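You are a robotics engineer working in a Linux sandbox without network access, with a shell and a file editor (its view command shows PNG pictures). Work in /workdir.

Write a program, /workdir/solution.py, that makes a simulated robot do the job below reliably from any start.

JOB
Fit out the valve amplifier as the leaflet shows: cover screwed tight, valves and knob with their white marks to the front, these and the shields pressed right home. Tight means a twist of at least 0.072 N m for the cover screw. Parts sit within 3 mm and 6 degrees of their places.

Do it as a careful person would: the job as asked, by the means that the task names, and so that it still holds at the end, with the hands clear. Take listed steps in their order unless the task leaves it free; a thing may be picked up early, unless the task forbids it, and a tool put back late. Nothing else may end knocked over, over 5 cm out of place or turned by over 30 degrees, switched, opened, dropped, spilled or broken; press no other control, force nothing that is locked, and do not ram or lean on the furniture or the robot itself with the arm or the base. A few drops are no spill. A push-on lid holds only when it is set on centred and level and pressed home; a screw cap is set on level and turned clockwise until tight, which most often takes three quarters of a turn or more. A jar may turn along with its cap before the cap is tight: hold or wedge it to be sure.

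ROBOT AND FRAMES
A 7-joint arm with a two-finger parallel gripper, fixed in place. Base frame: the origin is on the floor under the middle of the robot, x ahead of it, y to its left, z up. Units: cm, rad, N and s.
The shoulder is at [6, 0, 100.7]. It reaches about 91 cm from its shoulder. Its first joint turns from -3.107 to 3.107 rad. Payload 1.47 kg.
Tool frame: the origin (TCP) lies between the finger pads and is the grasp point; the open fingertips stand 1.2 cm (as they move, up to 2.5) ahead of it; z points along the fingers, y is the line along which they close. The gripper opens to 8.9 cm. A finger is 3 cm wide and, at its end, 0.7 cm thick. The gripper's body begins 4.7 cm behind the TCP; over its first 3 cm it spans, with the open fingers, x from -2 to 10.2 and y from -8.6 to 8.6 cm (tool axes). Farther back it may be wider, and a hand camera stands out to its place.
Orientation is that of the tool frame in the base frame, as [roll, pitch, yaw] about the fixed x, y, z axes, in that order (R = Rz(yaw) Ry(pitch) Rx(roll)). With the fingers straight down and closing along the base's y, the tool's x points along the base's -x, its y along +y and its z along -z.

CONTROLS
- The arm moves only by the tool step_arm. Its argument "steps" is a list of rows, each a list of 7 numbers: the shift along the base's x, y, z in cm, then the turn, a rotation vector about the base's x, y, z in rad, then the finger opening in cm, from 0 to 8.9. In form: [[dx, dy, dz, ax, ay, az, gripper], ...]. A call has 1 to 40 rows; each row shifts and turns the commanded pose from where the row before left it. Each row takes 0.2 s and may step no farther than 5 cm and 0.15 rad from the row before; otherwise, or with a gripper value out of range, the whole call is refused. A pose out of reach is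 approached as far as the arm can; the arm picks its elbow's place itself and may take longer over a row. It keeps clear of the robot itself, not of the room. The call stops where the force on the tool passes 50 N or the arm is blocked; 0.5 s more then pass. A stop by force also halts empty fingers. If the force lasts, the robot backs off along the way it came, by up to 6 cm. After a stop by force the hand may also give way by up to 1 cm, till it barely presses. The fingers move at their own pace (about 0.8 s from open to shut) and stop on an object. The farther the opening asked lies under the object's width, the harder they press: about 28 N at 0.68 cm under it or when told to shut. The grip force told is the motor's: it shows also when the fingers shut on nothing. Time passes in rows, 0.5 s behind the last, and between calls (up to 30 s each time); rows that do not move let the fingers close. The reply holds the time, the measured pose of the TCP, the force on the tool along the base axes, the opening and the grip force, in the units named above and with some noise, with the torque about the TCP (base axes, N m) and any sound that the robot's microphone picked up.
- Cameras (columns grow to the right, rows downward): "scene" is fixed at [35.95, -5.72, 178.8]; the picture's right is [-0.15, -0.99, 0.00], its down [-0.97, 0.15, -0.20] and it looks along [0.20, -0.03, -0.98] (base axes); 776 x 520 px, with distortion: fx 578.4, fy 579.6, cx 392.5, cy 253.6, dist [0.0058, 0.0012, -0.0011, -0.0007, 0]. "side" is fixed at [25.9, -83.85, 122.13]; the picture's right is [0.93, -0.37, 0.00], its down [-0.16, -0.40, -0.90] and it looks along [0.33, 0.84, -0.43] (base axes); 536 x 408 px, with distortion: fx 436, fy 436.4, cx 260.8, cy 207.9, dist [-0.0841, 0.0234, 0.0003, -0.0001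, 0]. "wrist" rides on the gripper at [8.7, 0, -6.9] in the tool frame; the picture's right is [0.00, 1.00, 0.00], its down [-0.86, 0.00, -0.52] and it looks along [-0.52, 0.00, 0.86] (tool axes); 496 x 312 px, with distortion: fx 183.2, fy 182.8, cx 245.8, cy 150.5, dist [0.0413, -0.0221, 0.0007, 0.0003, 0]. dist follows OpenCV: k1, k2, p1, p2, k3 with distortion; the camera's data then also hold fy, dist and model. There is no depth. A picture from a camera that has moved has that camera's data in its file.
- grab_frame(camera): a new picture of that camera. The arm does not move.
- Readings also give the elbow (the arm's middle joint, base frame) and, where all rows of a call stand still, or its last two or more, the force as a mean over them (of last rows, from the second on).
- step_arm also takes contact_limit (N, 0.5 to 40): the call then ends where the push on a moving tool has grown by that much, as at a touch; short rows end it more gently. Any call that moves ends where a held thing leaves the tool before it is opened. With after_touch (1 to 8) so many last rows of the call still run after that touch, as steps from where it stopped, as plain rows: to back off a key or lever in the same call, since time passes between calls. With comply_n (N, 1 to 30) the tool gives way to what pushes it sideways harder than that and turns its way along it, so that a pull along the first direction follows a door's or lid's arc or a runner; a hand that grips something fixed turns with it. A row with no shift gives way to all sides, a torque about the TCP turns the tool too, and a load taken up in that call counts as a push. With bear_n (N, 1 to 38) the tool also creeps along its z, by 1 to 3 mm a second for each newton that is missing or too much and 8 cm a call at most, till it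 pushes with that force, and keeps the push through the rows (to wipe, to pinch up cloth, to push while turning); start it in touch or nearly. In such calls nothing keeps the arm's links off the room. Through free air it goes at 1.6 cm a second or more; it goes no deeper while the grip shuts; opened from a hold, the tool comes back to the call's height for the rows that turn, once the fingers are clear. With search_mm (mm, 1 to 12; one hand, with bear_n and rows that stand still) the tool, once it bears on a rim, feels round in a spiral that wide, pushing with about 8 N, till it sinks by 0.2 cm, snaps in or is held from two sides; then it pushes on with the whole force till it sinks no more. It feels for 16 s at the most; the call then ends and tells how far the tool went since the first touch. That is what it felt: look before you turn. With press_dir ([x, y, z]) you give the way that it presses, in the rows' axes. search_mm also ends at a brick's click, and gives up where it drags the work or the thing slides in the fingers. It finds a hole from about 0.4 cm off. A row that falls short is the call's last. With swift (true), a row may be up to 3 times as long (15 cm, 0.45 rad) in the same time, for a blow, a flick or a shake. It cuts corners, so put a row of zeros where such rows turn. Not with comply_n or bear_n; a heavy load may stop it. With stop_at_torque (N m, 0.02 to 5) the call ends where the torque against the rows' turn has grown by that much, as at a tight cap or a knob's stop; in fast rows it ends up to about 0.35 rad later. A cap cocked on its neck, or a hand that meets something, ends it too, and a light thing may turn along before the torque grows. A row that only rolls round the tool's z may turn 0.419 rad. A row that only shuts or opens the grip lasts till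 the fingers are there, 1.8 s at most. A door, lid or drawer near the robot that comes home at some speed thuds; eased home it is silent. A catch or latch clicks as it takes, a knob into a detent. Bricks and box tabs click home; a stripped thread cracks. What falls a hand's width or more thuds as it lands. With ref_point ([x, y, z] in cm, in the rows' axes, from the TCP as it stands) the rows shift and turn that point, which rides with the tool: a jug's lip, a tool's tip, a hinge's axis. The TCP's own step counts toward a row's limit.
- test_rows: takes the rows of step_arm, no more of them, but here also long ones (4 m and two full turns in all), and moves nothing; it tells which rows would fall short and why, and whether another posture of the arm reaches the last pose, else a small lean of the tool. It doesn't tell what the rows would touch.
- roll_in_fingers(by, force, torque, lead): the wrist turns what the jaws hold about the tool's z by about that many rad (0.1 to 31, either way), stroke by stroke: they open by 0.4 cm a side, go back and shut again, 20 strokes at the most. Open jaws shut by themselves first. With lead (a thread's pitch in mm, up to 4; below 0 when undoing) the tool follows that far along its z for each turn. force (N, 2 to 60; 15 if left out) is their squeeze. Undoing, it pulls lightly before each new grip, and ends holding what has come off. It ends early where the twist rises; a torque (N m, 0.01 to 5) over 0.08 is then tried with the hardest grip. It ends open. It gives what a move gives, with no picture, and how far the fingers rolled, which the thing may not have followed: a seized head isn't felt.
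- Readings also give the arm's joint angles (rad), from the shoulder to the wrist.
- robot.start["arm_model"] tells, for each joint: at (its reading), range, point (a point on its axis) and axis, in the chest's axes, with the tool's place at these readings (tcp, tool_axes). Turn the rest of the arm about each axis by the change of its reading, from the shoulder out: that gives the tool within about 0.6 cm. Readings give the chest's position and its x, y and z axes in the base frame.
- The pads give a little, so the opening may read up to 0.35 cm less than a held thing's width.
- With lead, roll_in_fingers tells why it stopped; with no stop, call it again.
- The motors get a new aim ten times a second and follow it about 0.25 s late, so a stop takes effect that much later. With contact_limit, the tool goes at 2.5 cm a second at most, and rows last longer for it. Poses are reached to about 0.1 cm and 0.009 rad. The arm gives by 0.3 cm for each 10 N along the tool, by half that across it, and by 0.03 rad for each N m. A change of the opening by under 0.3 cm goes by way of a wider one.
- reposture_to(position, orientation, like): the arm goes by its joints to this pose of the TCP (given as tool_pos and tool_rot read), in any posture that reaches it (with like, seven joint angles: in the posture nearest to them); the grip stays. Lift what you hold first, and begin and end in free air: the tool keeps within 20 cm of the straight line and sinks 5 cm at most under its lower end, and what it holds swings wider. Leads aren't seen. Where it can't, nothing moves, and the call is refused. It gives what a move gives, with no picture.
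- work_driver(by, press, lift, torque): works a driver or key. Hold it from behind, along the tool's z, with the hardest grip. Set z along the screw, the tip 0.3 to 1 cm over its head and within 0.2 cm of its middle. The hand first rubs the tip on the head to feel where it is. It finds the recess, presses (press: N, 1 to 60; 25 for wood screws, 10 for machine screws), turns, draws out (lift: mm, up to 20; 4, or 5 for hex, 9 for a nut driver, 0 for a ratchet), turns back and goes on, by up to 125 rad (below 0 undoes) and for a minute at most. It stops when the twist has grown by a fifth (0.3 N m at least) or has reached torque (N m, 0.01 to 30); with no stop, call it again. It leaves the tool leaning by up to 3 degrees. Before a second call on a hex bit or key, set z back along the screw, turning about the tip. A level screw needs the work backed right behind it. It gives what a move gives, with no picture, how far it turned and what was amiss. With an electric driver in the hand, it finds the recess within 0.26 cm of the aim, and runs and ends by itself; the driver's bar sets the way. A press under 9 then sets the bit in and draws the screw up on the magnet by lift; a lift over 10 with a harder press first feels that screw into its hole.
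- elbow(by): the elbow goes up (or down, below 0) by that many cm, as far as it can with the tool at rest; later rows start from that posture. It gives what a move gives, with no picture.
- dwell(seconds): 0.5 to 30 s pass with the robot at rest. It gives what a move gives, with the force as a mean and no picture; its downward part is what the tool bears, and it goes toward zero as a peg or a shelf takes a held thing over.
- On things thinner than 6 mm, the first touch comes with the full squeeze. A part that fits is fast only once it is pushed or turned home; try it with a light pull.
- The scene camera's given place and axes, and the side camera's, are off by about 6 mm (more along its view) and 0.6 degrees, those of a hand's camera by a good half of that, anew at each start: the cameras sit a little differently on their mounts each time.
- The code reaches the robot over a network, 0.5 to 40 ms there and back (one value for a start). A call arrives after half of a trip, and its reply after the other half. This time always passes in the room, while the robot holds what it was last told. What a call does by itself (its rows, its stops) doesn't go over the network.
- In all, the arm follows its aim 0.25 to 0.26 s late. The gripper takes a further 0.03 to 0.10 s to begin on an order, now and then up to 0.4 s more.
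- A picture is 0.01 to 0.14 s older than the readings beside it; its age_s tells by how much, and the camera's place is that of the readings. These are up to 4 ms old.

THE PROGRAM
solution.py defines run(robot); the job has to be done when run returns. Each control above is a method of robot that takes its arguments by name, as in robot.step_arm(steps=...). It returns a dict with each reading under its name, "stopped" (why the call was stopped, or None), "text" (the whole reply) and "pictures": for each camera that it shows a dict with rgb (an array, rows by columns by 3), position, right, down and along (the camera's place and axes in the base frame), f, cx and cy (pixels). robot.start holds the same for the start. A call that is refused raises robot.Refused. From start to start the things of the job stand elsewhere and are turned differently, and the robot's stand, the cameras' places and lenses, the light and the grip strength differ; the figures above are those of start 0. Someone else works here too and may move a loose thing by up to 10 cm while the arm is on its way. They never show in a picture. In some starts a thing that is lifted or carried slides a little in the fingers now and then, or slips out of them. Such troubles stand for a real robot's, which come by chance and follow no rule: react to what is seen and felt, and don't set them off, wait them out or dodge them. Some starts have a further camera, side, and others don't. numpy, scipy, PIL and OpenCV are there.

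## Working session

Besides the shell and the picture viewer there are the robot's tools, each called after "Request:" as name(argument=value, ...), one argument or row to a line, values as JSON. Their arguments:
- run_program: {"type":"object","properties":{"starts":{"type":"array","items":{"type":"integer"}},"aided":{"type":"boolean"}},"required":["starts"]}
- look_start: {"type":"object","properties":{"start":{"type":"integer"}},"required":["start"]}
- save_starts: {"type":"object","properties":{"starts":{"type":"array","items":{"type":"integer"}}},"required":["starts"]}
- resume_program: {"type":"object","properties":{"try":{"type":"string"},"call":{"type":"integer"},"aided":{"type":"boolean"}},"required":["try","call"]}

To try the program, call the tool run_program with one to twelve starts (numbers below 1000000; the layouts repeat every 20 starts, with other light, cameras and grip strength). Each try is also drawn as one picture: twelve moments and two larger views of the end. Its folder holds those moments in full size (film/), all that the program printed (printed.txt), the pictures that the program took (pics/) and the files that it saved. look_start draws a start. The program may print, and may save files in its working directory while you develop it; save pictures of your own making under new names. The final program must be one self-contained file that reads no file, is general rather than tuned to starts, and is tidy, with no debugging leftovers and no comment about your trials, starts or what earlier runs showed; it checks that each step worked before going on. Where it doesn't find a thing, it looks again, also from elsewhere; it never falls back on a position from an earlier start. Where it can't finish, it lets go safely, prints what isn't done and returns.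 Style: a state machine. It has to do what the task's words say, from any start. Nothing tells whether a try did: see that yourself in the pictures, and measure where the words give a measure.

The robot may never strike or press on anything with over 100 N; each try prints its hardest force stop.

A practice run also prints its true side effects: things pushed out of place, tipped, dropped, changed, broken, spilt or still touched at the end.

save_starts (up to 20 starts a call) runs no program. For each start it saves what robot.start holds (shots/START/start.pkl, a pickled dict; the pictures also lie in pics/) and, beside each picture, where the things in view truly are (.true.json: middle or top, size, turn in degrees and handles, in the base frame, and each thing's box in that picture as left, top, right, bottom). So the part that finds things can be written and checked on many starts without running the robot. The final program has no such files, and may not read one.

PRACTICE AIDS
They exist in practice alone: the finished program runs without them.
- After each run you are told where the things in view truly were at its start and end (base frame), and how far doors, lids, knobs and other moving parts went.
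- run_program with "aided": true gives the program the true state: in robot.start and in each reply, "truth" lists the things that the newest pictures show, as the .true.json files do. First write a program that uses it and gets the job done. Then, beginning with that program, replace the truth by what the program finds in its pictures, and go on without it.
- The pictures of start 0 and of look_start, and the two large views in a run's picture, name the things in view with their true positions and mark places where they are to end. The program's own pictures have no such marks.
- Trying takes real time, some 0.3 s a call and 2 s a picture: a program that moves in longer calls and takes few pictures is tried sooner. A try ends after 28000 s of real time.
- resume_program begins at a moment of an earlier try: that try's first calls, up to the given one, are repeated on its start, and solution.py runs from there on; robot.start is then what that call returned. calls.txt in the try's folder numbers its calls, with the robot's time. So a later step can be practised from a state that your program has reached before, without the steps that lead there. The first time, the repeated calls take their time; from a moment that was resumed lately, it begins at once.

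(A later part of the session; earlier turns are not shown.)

```bash
cd /workdir; ls; ls dev src; wc -l src/*; cat src/a_head.py
```

```text
__pycache__
dev
pics
runs
shots
solution.py
src
start0
truth.py
v
dev:
ba.py
ba2.py
base.py
cam.py
e1.py
e10.py
e11.py
e12.py
e13.py
e14.py
e15.py
e2.py
e3.py
e4.py
e5.py
e6.py
e7.py
e8.py
e9.py
k0.py
m0.pkl
mk.sh
mont.py
off.py
pk.py
rs.py
t_cal.py
t_carry.py
t_coarse.py
t_dist.py
t_drift.py
t_drv.py
t_fit.py
t_hand.py
t_hand2.py
t_knob.py
t_line.py
t_plan.py
t_shape.py
t_shape2.py
t_stripe.py
t_tall.py
t_tool.py
t_tool2.py
t_tool3.py
t_top.py
t_yaws.py
tail.py
tr.sh
tw.py
v_knob.py
v_knob2.py
v_pics.py
v_rect.py
v_rect2.py
v_tool.py
v_toolfit.py
v_toolmask.py
x1.py
x2.py
x3.py
x4.py
x5.py
x6.py
x7.py
x8.py
xk.sh
xlib.py
y1.py

src:
a_head.py
b_plan.py
c_see.py
d_fit.py
e_arm.py
f_job.py
  212 src/a_head.py
  342 src/b_plan.py
  235 src/c_see.py
  229 src/d_fit.py
  227 src/e_arm.py
  528 src/f_job.py
 1773 total
"""Fit out the valve amplifier: cover, two screws, knob, rectifier, driver valves, shields, power valves.

Units are cm, rad and N, in the robot's base frame. A hand pose is (x, y, z, yaw, tilt): the hand's camera
stands out toward yaw, and a positive tilt swings the fingers toward the camera's side. The chassis frame
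has u toward its back and v toward its left; its front is -u.
"""
import itertools
import math
from dataclasses import dataclass, replace
from enum import Enum, auto

import cv2
import numpy as np
from scipy.optimize import least_squares
from scipy.spatial.transform import Rotation

# ---------------------------------------------------------------------------------------------------- the kit

BENCH_Z = 73.0          # nominal height of the bench; the chassis fit measures it
DECK = 5.8              # top of the chassis over the bench
POST = 5.0              # top of the cover's posts over the deck
PIN = 1.5               # length of a valve's pins
SCREW_TWIST = 0.1       # N m at which the screwdriver is stopped, well over the 0.072 that counts as tight
GIVE = 0.03             # cm that the arm gives for each N along the tool
DOWN = np.array([0.0, 0.0, -1.0])
UP = -DOWN


@dataclass(frozen=True)
class Kind:
    """Shape of a thing: an upright box with rounded corners, which is a cylinder when half is (0, 0)."""
    half: tuple
    radius: float
    height: float
    grip_at: float = 0.0    # height of the TCP over the thing's foot while it is held

    @property
    def width(self):
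        return 2 * (self.half[1] + self.radius)


KINDS = {
    'chassis': Kind((10.0, 15.0), 0.0, DECK),
    'rack': Kind((10.5, 6.0), 0.0, 2.6),
    'block': Kind((3.6, 1.8), 0.0, 2.4),
    'stand': Kind((5.25, 3.5), 0.2, 7.0),
    'other stand': Kind((5.25, 3.5), 0.2, 7.0),
    'tool': Kind((1.7, 1.7), 0.4, 22.0, 18.4),      # the blue electric screwdriver that the leaflet shows
    'other tool': Kind((1.7, 1.7), 0.6, 22.0),      # the yellow one of the kit next door
    'cover': Kind((5.0, 2.8), 0.0, 5.2, 4.2),
    'screw': Kind((0.0, 0.0), 0.45, 2.0, 4.0),
    'knob': Kind((0.0, 0.0), 1.4, 1.8, 2.85),
    'rectifier': Kind((0.0, 0.0), 1.8, 10.9, 8.2),
    'driver': Kind((0.0, 0.0), 1.5, 9.0, 6.6),
    'shield': Kind((0.0, 0.0), 2.1, 8.1, 7.0),
    'power': Kind((0.0, 0.0), 2.3, 12.7, 9.2),
}
VALVES = ('rectifier', 'driver', 'power')
MARKED = VALVES + ('knob',)
# What a holder is stocked with: kind, u, v and height of its foot in the holder's frame.
HOLES = {'rack': (('rectifier', 4.0, -3.6, 1.1), ('driver', -4.0, -3.6, 1.1), ('driver', -8.0, 3.6, 1.1),
                  ('power', 0.0, 3.6, 1.1), ('power', 8.0, 3.6, 1.1)),
         'block': (('screw', -1.8, 0.0, 1.6), ('screw', 1.8, 0.0, 1.6)),
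         'stand': (('tool', 0.0, 0.0, 0.6),), 'other stand': (('other tool', 0.0, 0.0, 0.6),)}
HOLDER = {kind: holder for holder, holes in HOLES.items() for kind, *_ in holes}
SUNK = {kind: KINDS[holder].height - foot for holder, holes in HOLES.items() for kind, _, _, foot in holes}
# What stands on the bare chassis: u, v, half sizes, radius, height over the deck.
FIXTURES = ((6.6, 11.8, 3.0, 3.0, 0.0, 5.2), (6.6, -11.8, 3.0, 3.0, 0.0, 5.2), (6.6, 0.0, 2.4, 4.5, 0.0, POST),
            (-6.0, 6.8, 0.0, 0.0, 1.9, 1.3), (-6.0, -6.8, 0.0, 0.0, 1.9, 1.3), (-6.6, 0.0, 0.0, 0.0, 0.3, 1.5))


@dataclass(frozen=True)
class Place:
    """Where a part belongs. Heights are those of the part's foot over the deck."""
    name: str
    kind: str
    u: float
    v: float
    home: float             # when it is fitted
    meet: float             # where it first meets its counterpart
    clear: float            # where it passes over all that stands at the place

    @property
    def turn(self):
        """Yaw of the fitted part in the chassis frame; None where any will do."""
        return math.pi if self.kind in MARKED else math.pi / 2 if self.kind == 'cover' else None


PLACES = (
    Place('cover', 'cover', 6.6, 0.0, 0.0, 0.0, POST),
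    Place('right screw', 'screw', 6.6, -3.9, 4.1, 5.2, 5.2),
    Place('left screw', 'screw', 6.6, 3.9, 4.1, 5.2, 5.2),
    Place('knob', 'knob', -6.6, 0.0, 0.2, 1.5, 1.5),
    Place('rectifier', 'rectifier', -0.2, 0.0, -PIN, 0.0, 0.0),
    Place('right driver valve', 'driver', -6.0, -6.8, -PIN, 0.0, 1.3),
    Place('left driver valve', 'driver', -6.0, 6.8, -PIN, 0.0, 1.3),
    Place('right shield', 'shield', -6.0, -6.8, 0.0, 1.3, 7.6),
    Place('left shield', 'shield', -6.0, 6.8, 0.0, 1.3, 7.6),
    Place('right power valve', 'power', -0.4, -11.8, -PIN, 0.0, 0.0),
    Place('left power valve', 'power', -0.4, 11.8, -PIN, 0.0, 0.0),
)
# Where the screwdriver's tip works.
HEADS = tuple(replace(place, kind='tool', home=5.42, meet=5.92, clear=6.1) for place in PLACES if place.kind == 'screw')


def way_back(name, kind):
    """The place of a part that goes back to where it stood; heights count from its foot there."""
    return Place(name, kind, 0.0, 0.0, 0.0, SUNK.get(kind, 0.0), SUNK.get(kind, 0.0))


STEPS = (*(('fit', place) for place in PLACES[:3]), *(('tighten', head) for head in HEADS),
         ('put back', way_back('screwdriver', 'tool')), *(('fit', place) for place in PLACES[3:]))


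@dataclass(eq=False)
class Thing:
    """A thing on the bench. The yaw of a knob or a valve is the direction of its white mark."""
    kind: str
    foot: np.ndarray
    yaw: float = 0.0
    score: float = 0.0
    hole: tuple = None      # the holder's kind and the hole's number, for what stands in a holder

    def is_like(self, other):
        return other is not None and self.kind == other.kind and math.dist(self.foot, other.foot) < 1.7

    def point(self, u, v, w=0.0):
        return self.foot + rot_z(self.yaw) @ [u, v, w]

    def prism(self):
        shape = KINDS[self.kind]
        return (*self.foot[:2], self.yaw, *shape.half, shape.radius, self.foot[2] + shape.height)


class Trouble(Exception):
    """A step did not work; the state machine decides what follows."""


# --------------------------------------------------------------------------------------------------- geometry

def wrap(angle):
    return (angle + math.pi) % (2 * math.pi) - math.pi


def unit(v):
    return v / np.maximum(np.linalg.norm(v, axis=-1, keepdims=True), 1e-9)


def rot_z(angle):
    c, s = math.cos(angle), math.sin(angle)
    return np.array([[c, -s, 0.0], [s, c, 0.0], [0.0, 0.0, 1.0]])


def tool_axes(yaw, tilt):
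    """Rotation matrices of the tool for one or many yaws and tilts."""
    yaw, tilt = np.broadcast_arrays(np.asarray(yaw, float), np.asarray(tilt, float))
    cy, sy, ct, st = np.cos(yaw), np.sin(yaw), np.cos(tilt), np.sin(tilt)
    return np.stack([np.stack([cy * ct, sy, cy * st], -1), np.stack([sy * ct, -cy, sy * st], -1),
                     np.stack([st, 0 * st, -ct], -1)], -2)


def shifted(pose, shift):
    return np.r_[pose[:3] + shift, pose[3:]]


@dataclass
class Hold:
    """How a part sits in the fingers."""
    kind: str
    foot: np.ndarray        # the part's foot in the tool frame
    lean: float             # the tool's tilt at which the part is upright
    spin: float             # the part's yaw less the tool's

    @classmethod
    def planned(cls, kind, lean, spin, aside=0.0, higher=0.0):
        """The hold that keeps the fingertips' lower corner off whatever the part stands on."""
        shape, inward = KINDS[kind], tool_axes(0.0, lean).T
        if kind == 'screw':
            return cls(kind, np.array([-0.7 * np.sign(lean), 0.0, 2.5]) + inward @ DOWN * 1.5, lean, spin)
        if kind == 'knob':
            rise = 0.35 + higher + abs(math.sin(lean)) * (1.5 + aside * np.sign(lean))
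            return cls(kind, np.array([aside, 0.0, 2.5]) + inward @ DOWN * rise, lean, spin)
        return cls(kind, inward @ [aside, 0.0, -shape.grip_at - higher], lean, spin)

    def pose(self, foot, yaw):
        """The hand pose that has the part upright, with this foot and yaw."""
        turn = yaw - self.spin
        return np.r_[foot - tool_axes(turn, self.lean) @ self.foot, turn, self.lean]

    def moved(self, before, after):
        """This hold, shifted and tilted as the one before is into the one after."""
        return replace(self, foot=self.foot + after.foot - before.foot, lean=self.lean + after.lean - before.lean)

    def bite(self):
        """How much of the part's height lies between the pads."""
        return KINDS[self.kind].height - (self.foot[2] - 2.5) / math.cos(self.lean)

    def axes(self):
        """The part's axes in the tool frame."""
        return tool_axes(0.0, self.lean).T @ rot_z(self.spin)

    def spheres(self):
        shape = KINDS[self.kind]
        if self.kind == 'cover':
            own = [(x, y, 1.4, 1.8) for x in (-3.7, -1.2, 1.2, 3.7) for y in (-1.5, 1.5)]
        elif self.kind == 'tool':
            own = [(0.0, 0.0, z, 0.5) for z in (0.5, 2.0, 4.0, 6.0)] + [(0.0, 0.0, z, 2.6) for z in (10.0, 13.0, 16.0, 19.0, 20.5)]
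        else:
            r = min(shape.radius, 1.2)
            own = [(0.0, 0.0, r, r)] + [(0.0, 0.0, z, shape.radius) for z in np.arange(3.0, shape.height - 1, 2.0)]
        own = np.array(own)
        return np.c_[own[:, :3] @ self.axes().T + self.foot, own[:, 3]]
```

```bash
cd /workdir; cat src/b_plan.py
```

```text
# --------------------------------------------------------------------------------------------------- planning

CAMERA_IN_TOOL = np.array([8.673, -0.008, -6.957])
MAX_ROLL = 2.8          # the last joint stays inside this
LEANS = np.radians([0, 7, -7, 13, -13, 19, -19, 25, -25, 32, -32])
TOOL_LEANS = np.radians(np.arange(0, 56, 5))
# How far off its middle and how much higher than usual each kind may be held where room is short.
SHIFTS = {kind: ((0.0,), (0.0,)) for kind in KINDS} | {
    'cover': ((0.0, 1.0, -1.0, 2.0, -2.0, 3.0, -3.0), (0.0, 0.7, 1.4)), 'knob': ((0.0, 0.9, -0.9), (0.0, 0.3, 0.6))}


def tip_length(opening):
    """How far the fingertips stand ahead of the TCP."""
    return float(np.interp(opening, [0.0, 3.0, 4.2, 5.6, 7.2, 8.9], [2.5, 2.5, 2.4, 2.2, 1.85, 1.25]))


def hand_spheres(opening):
    """Spheres (x, y, z, radius) in the tool frame that fill out the hand."""
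    half, tip = opening / 2, tip_length(opening)
    spheres = [(0, 0, -7.0, 2.5), (0, 0, -17, 4.5), (0, 0, -22, 4.8),
               (9.3, 0, -8, 2.1), (6, 0, -10.6, 1.3), (-4.2, 0, -9.4, 2.0), (-4.2, 0, -11.4, 2.0)]
    pivot, knuckle = np.array([half + 1.1, tip - 4.4]), np.array([4.2 + 0.72 * half, tip - 6.7 - 0.28 * half])
    for side in (-1, 1):
        spheres += [(x, side * (half + out), tip - back, r) for x in (-1.0, 1.0)
                    for out, back, r in ((0.35, 0.5, 0.5), (0.45, 1.5, 0.65), (0.6, 2.7, 0.8))]
        spheres += [(0, side * y, z, 1.55) for y, z in (pivot, (pivot + knuckle) / 2, knuckle, (knuckle + (4.5, -9.5)) / 2)]
        spheres += [(0, side * y, z, r) for y, z, r in ((2.9, -6.9, 2.5), (2.3, -9.8, 3.1), (1.6, -12.8, 3.7))]
    return np.array(spheres, float)


def prism_gaps(points, prisms):
    """Level distance from points to the outlines of upright prisms, one column for each prism."""
    dx, dy = points[..., 0, None] - prisms[:, 0], points[..., 1, None] - prisms[:, 1]
    c, s = np.cos(prisms[:, 2]), np.sin(prisms[:, 2])
    u, v = np.abs(c * dx + s * dy) - prisms[:, 3], np.abs(c * dy - s * dx) - prisms[:, 4]
    return np.hypot(np.maximum(u, 0), np.maximum(v, 0)) + np.minimum(np.maximum(u, v), 0) - prisms[:, 5]


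class Kinematics:
    """The arm with its elbow straight up, solved for many poses at once."""

    def __init__(self, start):
        model, chest = start['arm_model'], np.array(start['chest axes']).T
        points = np.array(model['point']) @ chest.T + start['chest position']
        tcp = chest @ model['tcp'] + start['chest position']
        self.shoulder, elbow, wrist = points[1], points[3], points[5]
        self.upper, self.fore = np.linalg.norm(elbow - self.shoulder), np.linalg.norm(wrist - elbow)
        self.fore_skew = math.acos(unit(wrist - elbow) @ unit(chest @ model['axis'][4]))
        self.upper_skew = math.acos(unit(elbow - self.shoulder) @ unit(chest @ model['axis'][2]))
        local = Rotation.from_euler('xyz', start['tool_rot']).inv().apply(wrist - tcp)
        self.hand, self.offset = -local[2], math.hypot(*local[:2])
        self.roll_zero = model['at'][6] + math.atan2(local[1], local[0])

    def azimuth(self, point):
        return math.atan2(point[1] - self.shoulder[1], point[0] - self.shoulder[0])

    def polar(self, pose, roll=0.0):
        """Azimuth, radius, height, yaw from the azimuth (wound as the last joint's roll tells), tilt."""
        azimuth, radius = self.azimuth(pose), math.dist(pose[:2], self.shoulder[:2])
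        return np.array([azimuth, radius, pose[2], wrap(pose[3] - azimuth + roll) - roll, pose[4]])

    def from_polar(self, polar):
        azimuth, radius, z, yaw, tilt = np.moveaxis(polar, -1, 0)
        return np.stack([self.shoulder[0] + radius * np.cos(azimuth), self.shoulder[1] + radius * np.sin(azimuth),
                         z, yaw + azimuth, tilt], -1)

    def solve(self, poses):
        """Joint angles, the wrist's place and the reach that is left, for each pose."""
        axes = tool_axes(poses[:, 3], poses[:, 4])
        along = axes[:, :, 2]
        hub = poses[:, :3] - self.hand * along
        forward = unit((hub - self.shoulder) * [1, 1, 0])
        for _ in range(10):
            out = unit(forward - along * np.sum(forward * along, 1, keepdims=True))
            wrist = hub - self.offset * out
            x, y, z = (wrist - self.shoulder).T
            span = np.sqrt(x * x + y * y + z * z)
            reached = np.minimum(span, self.upper + self.fore - 1e-3)
            rise, base = np.arcsin(z / span), np.arctan2(y, x)
            at_wrist = np.arccos(np.clip((self.fore ** 2 + reached ** 2 - self.upper ** 2) / (2 * self.fore * reached), -1, 1))
            slope = rise - at_wrist - self.fore_skew
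            forward = np.stack([np.cos(base) * np.cos(slope), np.sin(base) * np.cos(slope), np.sin(slope)], 1)
        at_shoulder = np.arcsin(np.clip(np.sin(at_wrist) * self.fore / self.upper, -1, 1))
        left = np.stack([-np.sin(base), np.cos(base), 0 * base], 1)
        hinge = unit(np.cross(forward, along))
        joints = np.stack([
            base, math.pi / 2 - rise - at_shoulder - self.upper_skew, 0 * base,
            at_shoulder + at_wrist + self.upper_skew + self.fore_skew,
            np.arctan2(np.sum(np.cross(left, hinge) * forward, 1), np.sum(left * hinge, 1)),
            np.arccos(np.clip(np.sum(forward * along, 1), -1, 1)),
            wrap(self.roll_zero - np.arctan2(-np.sum(out * axes[:, :, 1], 1), -np.sum(out * axes[:, :, 0], 1)))], 1)
        return joints, wrist, self.upper + self.fore - span

    @staticmethod
    def strain(joints, spare):
        """0 for an easy posture, 1 at the edge of what the arm follows well."""
        return np.maximum.reduce([(3.0 - spare) / 2.5, (0.65 - joints[:, 5]) / 0.3, (joints[:, 3] - 2.6) / 0.3,
                                  (np.abs(joints[:, 6]) - MAX_ROLL + 0.3) / 0.3, (np.abs(joints[:, 4]) - 1.2) / 0.5,
                                  0 * spare])


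class Planner:
    """Chooses holds and paths that the arm can follow and that keep the hand off the known things."""

    def __init__(self, kinematics, world):
        self.kin, self.world = kinematics, world

    def judge(self, poses, spheres, prisms):
        """Strain, clearance from known things and clearance from unknown ground, for each pose."""
        joints, wrist, spare = self.kin.solve(poses)
        centres = poses[:, None, :3] + np.einsum('nij,kj->nki', tool_axes(poses[:, 3], poses[:, 4]), spheres[:, :3])
        centres, radii = np.concatenate([centres, wrist[:, None]], 1), np.r_[spheres[:, 3], 7.0]
        aside, above = prism_gaps(centres, prisms), centres[..., 2, None] - prisms[:, 6]
        gaps = np.hypot(np.maximum(aside, 0), np.maximum(above, 0)) + np.minimum(np.maximum(aside, above), 0)
        large = radii > 1.5
        unknown = self.world.unknown_gaps(centres[:, large], self.kin.shoulder) - radii[large]
        return self.kin.strain(joints, spare), (gaps.min(2) - radii).min(1), unknown.min(1), joints[:, 6]

    def cost(self, poses, spheres, prisms, least=0.15):
        """Cost of each of several short runs of poses; infinite where the hand cannot go."""
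        strain, gap, unknown, _ = (a.reshape(poses.shape[:2]) for a in self.judge(poses.reshape(-1, 5), spheres, prisms))
        strain, gap, unknown = strain.max(1), gap.min(1), unknown.min(1)
        cost = 2 * strain ** 2 + 3 * np.maximum(1.3 - gap, 0) ** 2 + 0.4 * np.maximum(0.5 - unknown, 0)
        return np.where((strain > 1) | (gap < least), np.inf, cost)

    def opening_for(self, kind):
        return KINDS[kind].width + {'cover': 1.8, 'tool': 2.4}.get(kind, 1.4)

    def hover(self, grasp, thing):
        """The pose from which the hand looks at a thing and goes in to it."""
        top = max(thing.foot[2] + KINDS[thing.kind].height + 5.0, self.world.bench + 11.5)
        return shifted(grasp, -tool_axes(*grasp[3:])[:, 2] * (top - grasp[2]) / math.cos(grasp[4]))

    def choose_hold(self, thing, place):
        """The cheapest hold that serves both where the thing stands and at its place, after its cost."""
        spins = np.radians(np.arange(-180, 180, {'cover': 180, 'tool': 90}.get(thing.kind, 10)))
        leans, places = (TOOL_LEANS, HEADS) if thing.kind == 'tool' else (LEANS, [place])
        spheres, prisms = hand_spheres(self.opening_for(thing.kind)), self.world.prisms(without=thing)
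        best = (math.inf, None)
        for extra, aside, higher in sorted((0.15 * a * a + 0.7 * h, a, h) for a, h in itertools.product(*SHIFTS[thing.kind])):
            if extra >= best[0]:
                break
            holds, picks = [], []
            for lean, spin in itertools.product(leans, spins):
                hold = Hold.planned(thing.kind, lean, spin, aside, higher)
                grasp = hold.pose(thing.foot, thing.yaw)
                if hold.bite() > 0.4:
                    hover = self.hover(grasp, thing)
                    holds.append(hold)
                    picks.append([grasp, (2 * grasp + hover) / 3, hover, shifted(grasp, UP * self.world.pull_out(thing))])
            if not holds:
                continue
            cost = self.cost(np.array(picks), spheres, prisms) + extra
            cost += [self.own_cost(hold) for hold in holds]
            for index in np.argsort(cost)[:120]:
                if cost[index] < best[0]:
                    setting = max(self.choose_yaw(holds[index], each)[1] for each in places)
                    best = min(best, (cost[index] + setting, holds[index]), key=lambda option: option[0])
        return best

    @staticmethod
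    def own_cost(hold):
        """An upright hand is best, and its camera should see a valve's stripe."""
        leaning = (0.001 if hold.kind == 'tool' else 0.006) * math.degrees(hold.lean) ** 2
        return leaning + 6 * max(abs(wrap(hold.spin)) - 0.5, 0) ** 2 * (hold.kind in VALVES)

    def choose_yaw(self, hold, place):
        """The part's yaw at its place, where that is free, and the cost of setting it there."""
        if place.turn is None:
            yaws = hold.spin + np.radians(np.arange(-180, 180, 15))
        else:
            yaws = self.world.chassis.yaw + place.turn + np.array([0.0, math.pi] if place.kind == 'cover' else [0.0])
        stages = ((place.home - 0.3, -0.35 * (place.kind == 'tool')), (place.meet, 0.0), (place.clear + 2.0, 0.0))
        poses = np.array([[hold.pose(self.world.site(place) + UP * height, yaw + turn) for height, turn in stages] for yaw in yaws])
        cost = self.cost(poses, hand_spheres(self.opening_for(hold.kind)), self.world.prisms(around=place))
        cost += 0.05 * np.abs([self.kin.polar(run[0])[3] for run in poses])
        return float(yaws[np.argmin(cost)]), float(cost.min())

    def choose_press(self, hold, place, yaw):
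        """The shut fingertips on a part's top, told as a hold of that part; as upright as the arm's reach allows."""
        for lean in np.linspace(0.0, hold.lean, 4):
            corner = np.array([-1.2 * np.clip(lean / 0.1, -1, 1), 0.0, 2.5])
            press = Hold(hold.kind, corner + tool_axes(0.0, lean).T @ DOWN * KINDS[hold.kind].height, lean, hold.spin)
            poses = np.array([[press.pose(self.world.site(place) + UP * height, yaw) for height in (place.home, place.meet + 1)]])
            if np.isfinite(self.cost(poses, hand_spheres(0.0), self.world.prisms(around=place))[0]):
                break
        return press

    def view(self, target, start, height, side=None, slant=0.4, yaws=np.arange(-2.5, 2.6, 0.5), tilts=(0.0, 0.3, -0.3)):
        """A pose near start with the camera about that high over the target, and by that slant to that side of it."""
        azimuth, poses, extras = self.kin.azimuth(target), [], []
        for yaw, tilt, off, higher in itertools.product(yaws, tilts, (0.4, 0.2, 0.6), (0.0, 4.0, -4.0)):
            axes = tool_axes(azimuth + yaw, tilt)
            sight = axes @ [-off, 0.0, 1.0]
            camera = target + sight / sight[2] * (height + higher)
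            pose = np.r_[camera - axes @ CAMERA_IN_TOOL, azimuth + yaw, tilt]
            extra = 0.02 * math.dist(pose[:3], start[:3]) + 0.25 * abs(yaw - self.kin.polar(start)[3])
            extra += 0.5 * abs(tilt) + 1.5 * abs(off - 0.4) + 0.1 * abs(higher) + 5 * max(0.8 + sight[2] / np.linalg.norm(sight), 0)
            if side is not None:
                extra += 0.5 * np.linalg.norm((camera - target)[:2] - slant * height * rot_z(side)[:2, 0])
            poses.append([pose])
            extras.append(extra)
        cost = self.cost(np.array(poses), hand_spheres(8.9), self.world.prisms(), least=2.0) + extras
        if not np.isfinite(cost.min()):
            raise Trouble('there is no pose to look from')
        return poses[np.argmin(cost)][0]

    def between(self, corners):
        """Poses along the legs that join polar corners, one for each row of a move."""
        poses = []
        for a, b in zip(corners, corners[1:]):
            d = b - a
            length = math.sqrt((d[0] * max(a[1], b[1])) ** 2 + d[1] ** 2 + d[2] ** 2)
            count = math.ceil(max(length / 3.2, math.hypot(d[3] + d[0], d[4]) / 0.125) - 1e-6)
            poses += [a + d * k / count for k in range(1, count + 1)]
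        return self.kin.from_polar(np.array(poses or [corners[-1]]))

    def route(self, start, roll, goal, spheres, steady):
        """The shortest of a family of up, across and down paths that keeps well clear; a steady one keeps the tilt."""
        a, b = self.kin.polar(start, roll), self.kin.polar(goal)
        prisms = self.world.prisms()
        end_strain, end_gap, _, _ = self.judge(np.array([start, goal]), spheres, prisms)
        families = [[a, b]]
        for rise, radius, early in itertools.product((0, 3, 6, 10, 14, 19), (99, 68, 62, 54, 45), (0.0, 0.5, 1.0)):
            if (radius < 99 and radius >= max(a[1], b[1])) or (early and radius == 99):
                continue
            height, sides = max(a[2], b[2]) + rise, []
            for end in (a, b):
                straight = np.r_[end[:2], end[2] + early * (height - end[2]), end[3:]]
                upright = end[1] > radius and not steady
                sides.append([end, straight, np.r_[end[0], min(end[1], radius), height, end[3], end[4] * (not upright)]])
            families.append(sides[0] + sides[1][::-1])
        best = (math.inf, None)
        for path in sorted(map(self.between, families), key=len):
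            if 0.03 * len(path) >= best[0]:
                break
            strain, gap, unknown, rolls = self.judge(path, spheres, prisms)
            near = [np.linalg.norm(path[:, :3] - end[:3], axis=1) for end in (start, goal)]
            wanted = np.minimum.reduce([np.full(len(path), 3.0)] + [g + 0.25 * d for g, d in zip(end_gap, near)])
            leaving = np.arange(len(path)) < 4
            allowed = np.where(leaving, max(1.1, end_strain[0]), 1.1)
            jumps = np.abs(np.diff(rolls))[3:]
            if (strain > allowed).any() or (jumps > 0.6).any() or (gap < np.minimum(wanted - 0.3, 0.5)).any():
                continue
            cost = 0.03 * len(path) + 1.5 * max((wanted - gap).max(), 0) + 0.3 * max(-unknown.min(), 0)
            best = min(best, (cost, path), key=lambda option: option[0])
        return best[1]


class World:
    """What is known of the bench."""

    def __init__(self):
        self.chassis = None
        self.loose = []         # holders, and the parts that stand by themselves
        self.emptied = set()    # the holders' holes that parts were taken from
        self.fitted = []        # places that have their part
        self.visited = []       # outlines of parts that were taken away: free ground

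    @property
    def bench(self):
        return BENCH_Z if self.chassis is None else self.chassis.foot[2]

    def site(self, place):
        return self.chassis.point(place.u, place.v, DECK)

    def at_home(self, place, chassis=None):
        chassis = chassis or self.chassis
        return Thing(place.kind, chassis.point(place.u, place.v, DECK + place.home), chassis.yaw + (place.turn or 0.0))

    def contents(self, holder):
        return [Thing(kind, holder.point(*at), wrap(holder.yaw + math.pi), hole=(holder.kind, number))
                for number, (kind, *at) in enumerate(HOLES.get(holder.kind, ())) if (holder.kind, number) not in self.emptied]

    def unfitted(self):
        return self.loose + [thing for holder in self.loose for thing in self.contents(holder)]

    def of_kind(self, kind):
        return [thing for thing in self.unfitted() if thing.kind == kind]

    def wanted(self, kind):
        """How many things of a kind should stand about."""
        return 1 if kind in HOLES else sum(place.kind == kind and place not in self.fitted for place in PLACES)

    def lacks(self, kind):
        """Whether too few things of a kind are known, not counting those that were looked for in vain."""
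        return sum(thing.score > 0 for thing in self.of_kind(kind)) < self.wanted(kind)

    def doubt(self, kind):
        for thing in self.of_kind(kind):
            thing.score = 0.0

    def is_free(self, thing, others):
        """Whether a thing could stand there, beside the chassis and these others."""
        prisms = np.array([other.prism() for other in [self.chassis, *others]])
        return prism_gaps(thing.foot, prisms).min() > 0.3 * KINDS[thing.kind].width

    def merge(self, kind, found, picture):
        """Take new finds as the last word. Former ones stay while too few are known, first those that are out of view."""
        former = [thing for thing in self.of_kind(kind) if all(math.dist(thing.foot, new.foot) > 3.0 for new in found)]
        former.sort(key=lambda thing: (thing.score == 0, bool(picture.shows(thing.foot))))
        self.loose = [thing for thing in self.loose if thing.kind != kind] + (found + former)[:self.wanted(kind)]

    def take(self, part):
        self.loose = [thing for thing in self.loose if not thing.is_like(part)]
        self.emptied.add(part.hole)
        if part.kind != 'tool':
            self.visited.append(part.prism())

    def restore(self, part):
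        self.emptied.discard(part.hole)
        if part.hole is None:
            self.loose.append(part)

    @staticmethod
    def pull_out(thing):
        """How far a part must rise straight up to be free of what it stands in."""
        return SUNK.get(thing.kind, 0.0) + 1.0

    def hole_offset(self, cover, place):
        """How far the cover's hole is off the post at a screw's place."""
        return (cover.point(place.v, 0.0) - self.site(place))[:2]

    def prisms(self, without=None, around=None):
        """Outlines (x, y, yaw, half sizes, radius, top) of the obstacles, less those that the hand works at."""
        rows = [thing.prism() for thing in self.unfitted() if not thing.is_like(without)
                and not (without and (without.kind, thing.kind) == ('screw', 'block'))]
        own = [(*self.chassis.point(u, v)[:2], self.chassis.yaw, a, b, r, self.bench + DECK + h) for u, v, a, b, r, h in FIXTURES]
        own += [self.at_home(place).prism() for place in self.fitted] + [self.chassis.prism()]
        if around is not None:
            own = [row for row in own if prism_gaps(self.site(around), np.array([row]))[0] > 0]
        return np.array(rows + own + [(0.0, 0.0, 0.0, 0.0, 0.0, 500.0, self.bench - 1.5)])

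    def unknown_gaps(self, points, shoulder):
        """Behind the work, ground that is not known is taken to rise like a leaning leaflet."""
        known = [thing.prism() for thing in self.loose if 'stand' not in thing.kind]
        away = prism_gaps(points, np.array(known + self.visited + [self.chassis.prism()])).min(-1) - 4.0
        behind = np.linalg.norm(points[..., :2] - shoulder[:2], axis=-1) - math.dist(self.chassis.foot[:2], shoulder[:2]) - 14.0
        over = points[..., 2] - self.bench
        return np.maximum((over - 2.2 * np.minimum(away, behind)) / 2.42, over - 32.0)
```

```bash
cd /workdir; cat src/c_see.py
```

```text
# ----------------------------------------------------------------------------------------------------- vision

GREY, BLACK, WHITE, STEEL = (105, 104, 102), (22, 22, 22), (215, 215, 215), (175, 175, 175)
CREAM, WOOD, GREEN, COPPER = (190, 178, 138), (175, 128, 78), (72, 102, 88), (175, 95, 45)
TO_FEATURES = np.array([[1 / 3, 1 / 3, 1 / 3], [0.8, 0.0, -0.8], [-0.8, 1.6, -0.8]], np.float32)
TOOL_COLOURS = {'stand': (28, 62, 150), 'other stand': (200, 150, 20)}
# Radius and top of a valve's base, and radius and height of the rim of its silvered cap.
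VALVE_LOOKS = {'rectifier': (1.53, 4.05, 1.25, 10.5), 'driver': (1.47, 4.05, 1.02, 8.72), 'power': (1.56, 4.1, 1.36, 12.18)}
SLOTS = np.arange(-3, 4) * 0.7


def features(rgb):
    """Log brightness, warmth and greenness: exposure and colour cast only shift them."""
    return cv2.transform(np.log(np.asarray(rgb, np.float32) + 12.0), TO_FEATURES)


class Picture:
    """A camera's picture with its place, which a mount correction (shift and turn in its own axes) amends."""

    def __init__(self, data, place, mount=np.zeros(6)):
        self.rgb = np.asarray(data['rgb'])
        self.focal = np.array([data['f'], data.get('fy', data['f'])])
        self.centre = np.array([data['cx'], data['cy']])
        self.dist = np.array(data.get('dist', np.zeros(5)), float)
        self.given = (np.array(place, float), np.array([data['right'], data['down'], data['along']], float).T)
        self.remount(mount)
        self.features = features(self.rgb)
        sharp, mean = (cv2.GaussianBlur(self.rgb.astype(np.float32), (0, 0), blur) for blur in (0.6, 3.0))
        self.slopes = [cv2.transform(cv2.Sobel(sharp, -1, *order, scale=1 / 8) / (mean + 12.0), TO_FEATURES)
                       for order in ((1, 0), (0, 1))]
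        self.free = np.ones(self.rgb.shape[:2], np.uint8)

    def remount(self, mount):
        place, axes = self.given
        self.place = place + axes @ mount[:3]
        self.axes = axes @ Rotation.from_rotvec(mount[3:]).as_matrix()

    def project(self, points, precision=np.float32):
        """Pixels of points; those that the lens cannot show fall outside the picture."""
        local = (np.asarray(points, float) - self.place) @ self.axes
        depth = np.maximum(local[..., 2], 1e-3)
        x, y = local[..., 0] / depth, local[..., 1] / depth
        r2, (k1, k2, p1, p2) = x * x + y * y, self.dist[:4]
        gain = 1 + r2 * (k1 + k2 * r2)
        pixels = np.stack([x * gain + 2 * p1 * x * y + p2 * (r2 + 2 * x * x),
                           y * gain + p1 * (r2 + 2 * y * y) + 2 * p2 * x * y], -1) * self.focal + self.centre
        return np.where((r2 < 2.9)[..., None], pixels, -50.0).astype(precision)

    def on_level(self, pixel, z):
        """The point at height z that a pixel shows."""
        matrix = np.array([[self.focal[0], 0, self.centre[0]], [0, self.focal[1], self.centre[1]], [0, 0, 1.0]])
        ray = self.axes @ np.r_[cv2.undistortPoints(np.array([[pixel]], float), matrix, self.dist).ravel(), 1.0]
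        return self.place + ray * (z - self.place[2]) / ray[2]

    def mask_out(self, centres, radii):
        """Mark what these spheres of the robot hide."""
        for centre, radius in zip(centres, radii):
            sight = unit(centre - self.place)
            side = unit(np.cross(sight, self.axes[:, 1]))
            rim = self.project([centre + radius * (math.cos(a) * side + math.sin(a) * np.cross(sight, side))
                                for a in np.arange(0, 2 * math.pi, 0.4)])
            rim = rim[rim[:, 0] != -50.0]
            if len(rim) > 2:
                cv2.fillConvexPoly(self.free, np.round(rim).astype(np.int32), 0)

    def sample(self, image, points):
        """Values of an image at points, which are arranged in rows and columns."""
        return cv2.remap(image, self.project(points), None, cv2.INTER_LINEAR)

    def shows(self, points):
        pixels = self.project(np.reshape(points, (1, -1, 3)))
        return cv2.remap(self.free, pixels, None, cv2.INTER_NEAREST).reshape(np.shape(points)[:-1]) > 0

    def plan(self, centre, half, step):
        """The level plane through centre seen from above: columns along x, rows along y; and where it is in view."""
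        ticks = np.arange(-round(half / step), round(half / step) + 1) * step
        points = centre + np.stack([*np.meshgrid(ticks, ticks), np.zeros((len(ticks),) * 2)], -1)
        pixels = self.project(points)
        blur = 0.45 * step * self.focal[0] / np.linalg.norm(centre - self.place)
        image = cv2.GaussianBlur(self.features, (0, 0), blur) if blur > 0.5 else self.features
        view, seen = cv2.remap(image, pixels, None, cv2.INTER_LINEAR), cv2.remap(self.free, pixels, None, cv2.INTER_NEAREST) > 0
        view[~seen] = np.median(view[seen], axis=0) if seen.any() else 0.0
        return view, seen


class Sketch:
    """A small drawing of a thing from above, in its own axes, to be matched with a plan view."""
    FINE = 4

    def __init__(self, half_u, half_v, step, ground):
        self.step, self.count = step, np.array([round(half_u / step), round(half_v / step)])
        columns, rows = (2 * self.count + 1) * self.FINE
        self.canvas = np.full((rows, columns, 3), ground, np.uint8)

    def fill(self, points, colour):
        pixels = (np.asarray(points) / self.step + self.count + 0.5) * self.FINE - 0.5
        cv2.fillConvexPoly(self.canvas, cv2.convexHull(np.round(pixels * 16).astype(np.int32)), colour, cv2.LINE_8, 4)

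    def box(self, u, v, half_u, half_v, colour, to=(0.0, 0.0)):
        corners = np.array([(u + a * half_u, v + b * half_v) for a in (-1, 1) for b in (-1, 1)])
        self.fill(np.r_[corners, corners + to], colour)

    def disc(self, u, v, radius, colour, to=(0.0, 0.0)):
        """A disc, drawn out toward another centre where an upright cylinder is seen at a slant."""
        ring = circle(radius, 24)[:, :2] + (u, v)
        self.fill(np.r_[ring, ring + to], colour)

    def template(self):
        small = cv2.resize(self.canvas, tuple(2 * self.count + 1), interpolation=cv2.INTER_AREA)
        return features(cv2.GaussianBlur(small, (0, 0), 0.6))


def circle(radius, count, z=0.0):
    angles = np.arange(count) * 2 * math.pi / count
    return np.stack([radius * np.cos(angles), radius * np.sin(angles), np.full(count, z)], 1)


def sketch(kind, step, slant, tool=None):
    """The template of a kind and the height that it lies at; slant is how things shift per cm of height over it."""
    slant = np.asarray(slant)
    if kind == 'chassis':
        art = Sketch(11.0, 16.0, step, GREY)
        art.box(0, 0, 10, 15, GREEN)
        for place in PLACES:
            if place.kind in VALVES:
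                art.disc(place.u, place.v, 1.6, (150, 148, 140) if place.kind == 'driver' else (200, 195, 175))
        for v in (-11.8, 11.8):
            art.box(*(np.array([6.6, v]) + 3 * slant), 3.0, 3.0, BLACK)
        art.box(*(np.array([6.6, 0.0]) + 3 * slant), 2.2, 1.3, COPPER)
        art.box(*(np.array([6.6, 0.0]) + 4 * slant), 1.1, 2.5, (70, 70, 72))
    elif kind == 'rack':
        art = Sketch(11.7, 7.2, step, GREY)
        art.box(0, 0, 10.5, 6, WOOD)
        for valve, u, v, _ in HOLES[kind]:
            art.disc(u, v, 0.85 * KINDS[valve].radius, (100, 92, 80), slant * (KINDS[valve].height - 3.0))
    elif kind == 'block':
        art = Sketch(4.8, 2.9, step, GREY)
        art.box(0, 0, 3.6, 1.8, WOOD)
    elif kind in TOOL_COLOURS:
        art = Sketch(8.7, 8.7, step, GREY)
        art.box(0, 0, 5.25, 3.5, (120, 85, 50), -6.5 * slant)
        art.box(0, 0, 5.25, 3.5, WOOD)
        art.disc(0, 0, 0.5, (90, 65, 40))
        if tool is not None:
            art.box(*(4.5 * slant), 2.2, 2.2, tool, 13.5 * slant)
    elif kind == 'cover':
        art = Sketch(5.6, 3.4, step, GREY)
        art.box(0, 0, 5, 2.8, CREAM)
        for u in SLOTS:
            art.box(u, 0, 0.15, 1.7, (45, 42, 35))
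        for u in (-3.9, 3.9):
            art.disc(u, 0, 0.3, (60, 55, 45))
    elif kind == 'shield':
        art = Sketch(2.7, 2.7, step, GREY)
        art.disc(0, 0, 2.05, STEEL)
        art.disc(0, 0, 0.9, (70, 70, 70))
    else:
        art = Sketch(2.8, 2.8, step, GREY)
        art.disc(0, 0, 1.35, (32, 32, 32), -1.8 * slant)
    return art.template()


SEARCH = {   # plan step, yaw step in degrees, yaw range in degrees
    'chassis': (0.5, 5, 360), 'rack': (0.4, 5, 360), 'block': (0.25, 6, 180), 'stand': (0.3, 6, 180),
    'other stand': (0.3, 6, 180), 'cover': (0.2, 6, 180), 'shield': (0.2, 1, 1), 'knob': (0.2, 1, 1)}


def search(picture, kind, centre, half, count=3, colour=None):
    """The best matches of a kind within half of centre, which gives the height that it stands at."""
    step, turn, span = SEARCH[kind]
    shape = KINDS[kind]
    level = np.asarray(centre, float) + UP * shape.height
    view, seen = picture.plan(level, half + step * math.hypot(*sketch(kind, step, np.zeros(2)).shape[:2]) / 2, step)
    size, middle = view.shape[0], (view.shape[0] - 1) / 2
    slant = (level - picture.place)[:2] / (picture.place[2] - level[2]) * (half < 20)
    found, apart = [], min(0.9 * shape.width, 6.0)
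    for yaw in np.radians(np.arange(0, span, turn)):
        axes = rot_z(yaw)[:2, :2]
        to_view = np.c_[axes, middle - axes @ [middle, middle]]
        turned = cv2.warpAffine(view, to_view, (size, size), flags=cv2.INTER_LINEAR | cv2.WARP_INVERSE_MAP,
                                borderMode=cv2.BORDER_REPLICATE)
        template = sketch(kind, step, slant @ axes, colour)
        scores = match(turned, template)
        for _ in range(count):
            _, score, _, (column, row) = cv2.minMaxLoc(scores)
            pixel = to_view @ np.r_[peak(scores, row, column) + (np.array(template.shape[1::-1]) - 1) / 2, 1.0]
            offset = (pixel - middle) * step
            if np.abs(offset).max() <= half and seen[round(pixel[1]), round(pixel[0])]:
                found.append(Thing(kind, np.asarray(centre, float) + np.r_[offset, 0.0], wrap(yaw), score))
            cv2.circle(scores, (column, row), round(apart / step), -1.0, -1)
    best = []
    for thing in sorted(found, key=lambda t: -t.score):
        if all(math.dist(thing.foot, other.foot) > apart or (span > 180 and abs(wrap(thing.yaw - other.yaw)) > 2.0)
               for other in best):
            best.append(thing)
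    return best[:count]


def search_stand(picture, kind, centre, half):
    """Matches of a stand with its electric screwdriver, which shows as a large blue or yellow patch."""
    step, stands = 0.4, []
    view, seen = picture.plan(centre + UP * 16.0, half, step)
    warmth = view[..., 1] - np.median(view[..., 1])
    mask = warmth < -0.55 if kind == 'stand' else (warmth > 0.85) & (view[..., 2] > 0.35)
    mask = cv2.morphologyEx((mask & seen).astype(np.uint8), cv2.MORPH_OPEN, np.ones((4, 4), np.uint8))
    _, _, stats, middles = cv2.connectedComponentsWithStats(mask)
    for area, middle in zip(stats[1:, cv2.CC_STAT_AREA] * step ** 2, middles[1:]):
        if 11.0 < area < 130.0:
            near = centre + np.r_[(middle - (len(view) - 1) / 2) * step, 0.0]
            stands += search(picture, kind, near, 6.0, 1, TOOL_COLOURS[kind])
    return [stand for stand in stands if stand.score > 0.45]


def match(view, template):
    """Normalised correlation, damped where the view has far less contrast than the template."""
    rows, columns = template.shape[:2]
    centred = template - template.mean((0, 1))
    product = cv2.matchTemplate(view - view.mean((0, 1)), centred, cv2.TM_CCORR)
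    mean, square = (cv2.blur(image, (columns, rows), anchor=(0, 0))[:product.shape[0], :product.shape[1]]
                    for image in (view, view * view))
    own = float((centred ** 2).sum(2).mean())
    spread = np.maximum((square - mean * mean).sum(2), 0) + 0.04 * own
    return product / (rows * columns * np.sqrt(spread * own))


def peak(scores, row, column):
    """Column and row of a maximum, to a fraction of a pixel."""
    def vertex(line, at):
        if not 0 < at < len(line) - 1:
            return at
        a, b, c = line[at - 1:at + 2]
        return at + float(np.clip((a - c) / min(2 * (a - 2 * b + c), -1e-9), -0.5, 0.5))
    return np.array([vertex(scores[row], column), vertex(scores[:, column], row)])
```

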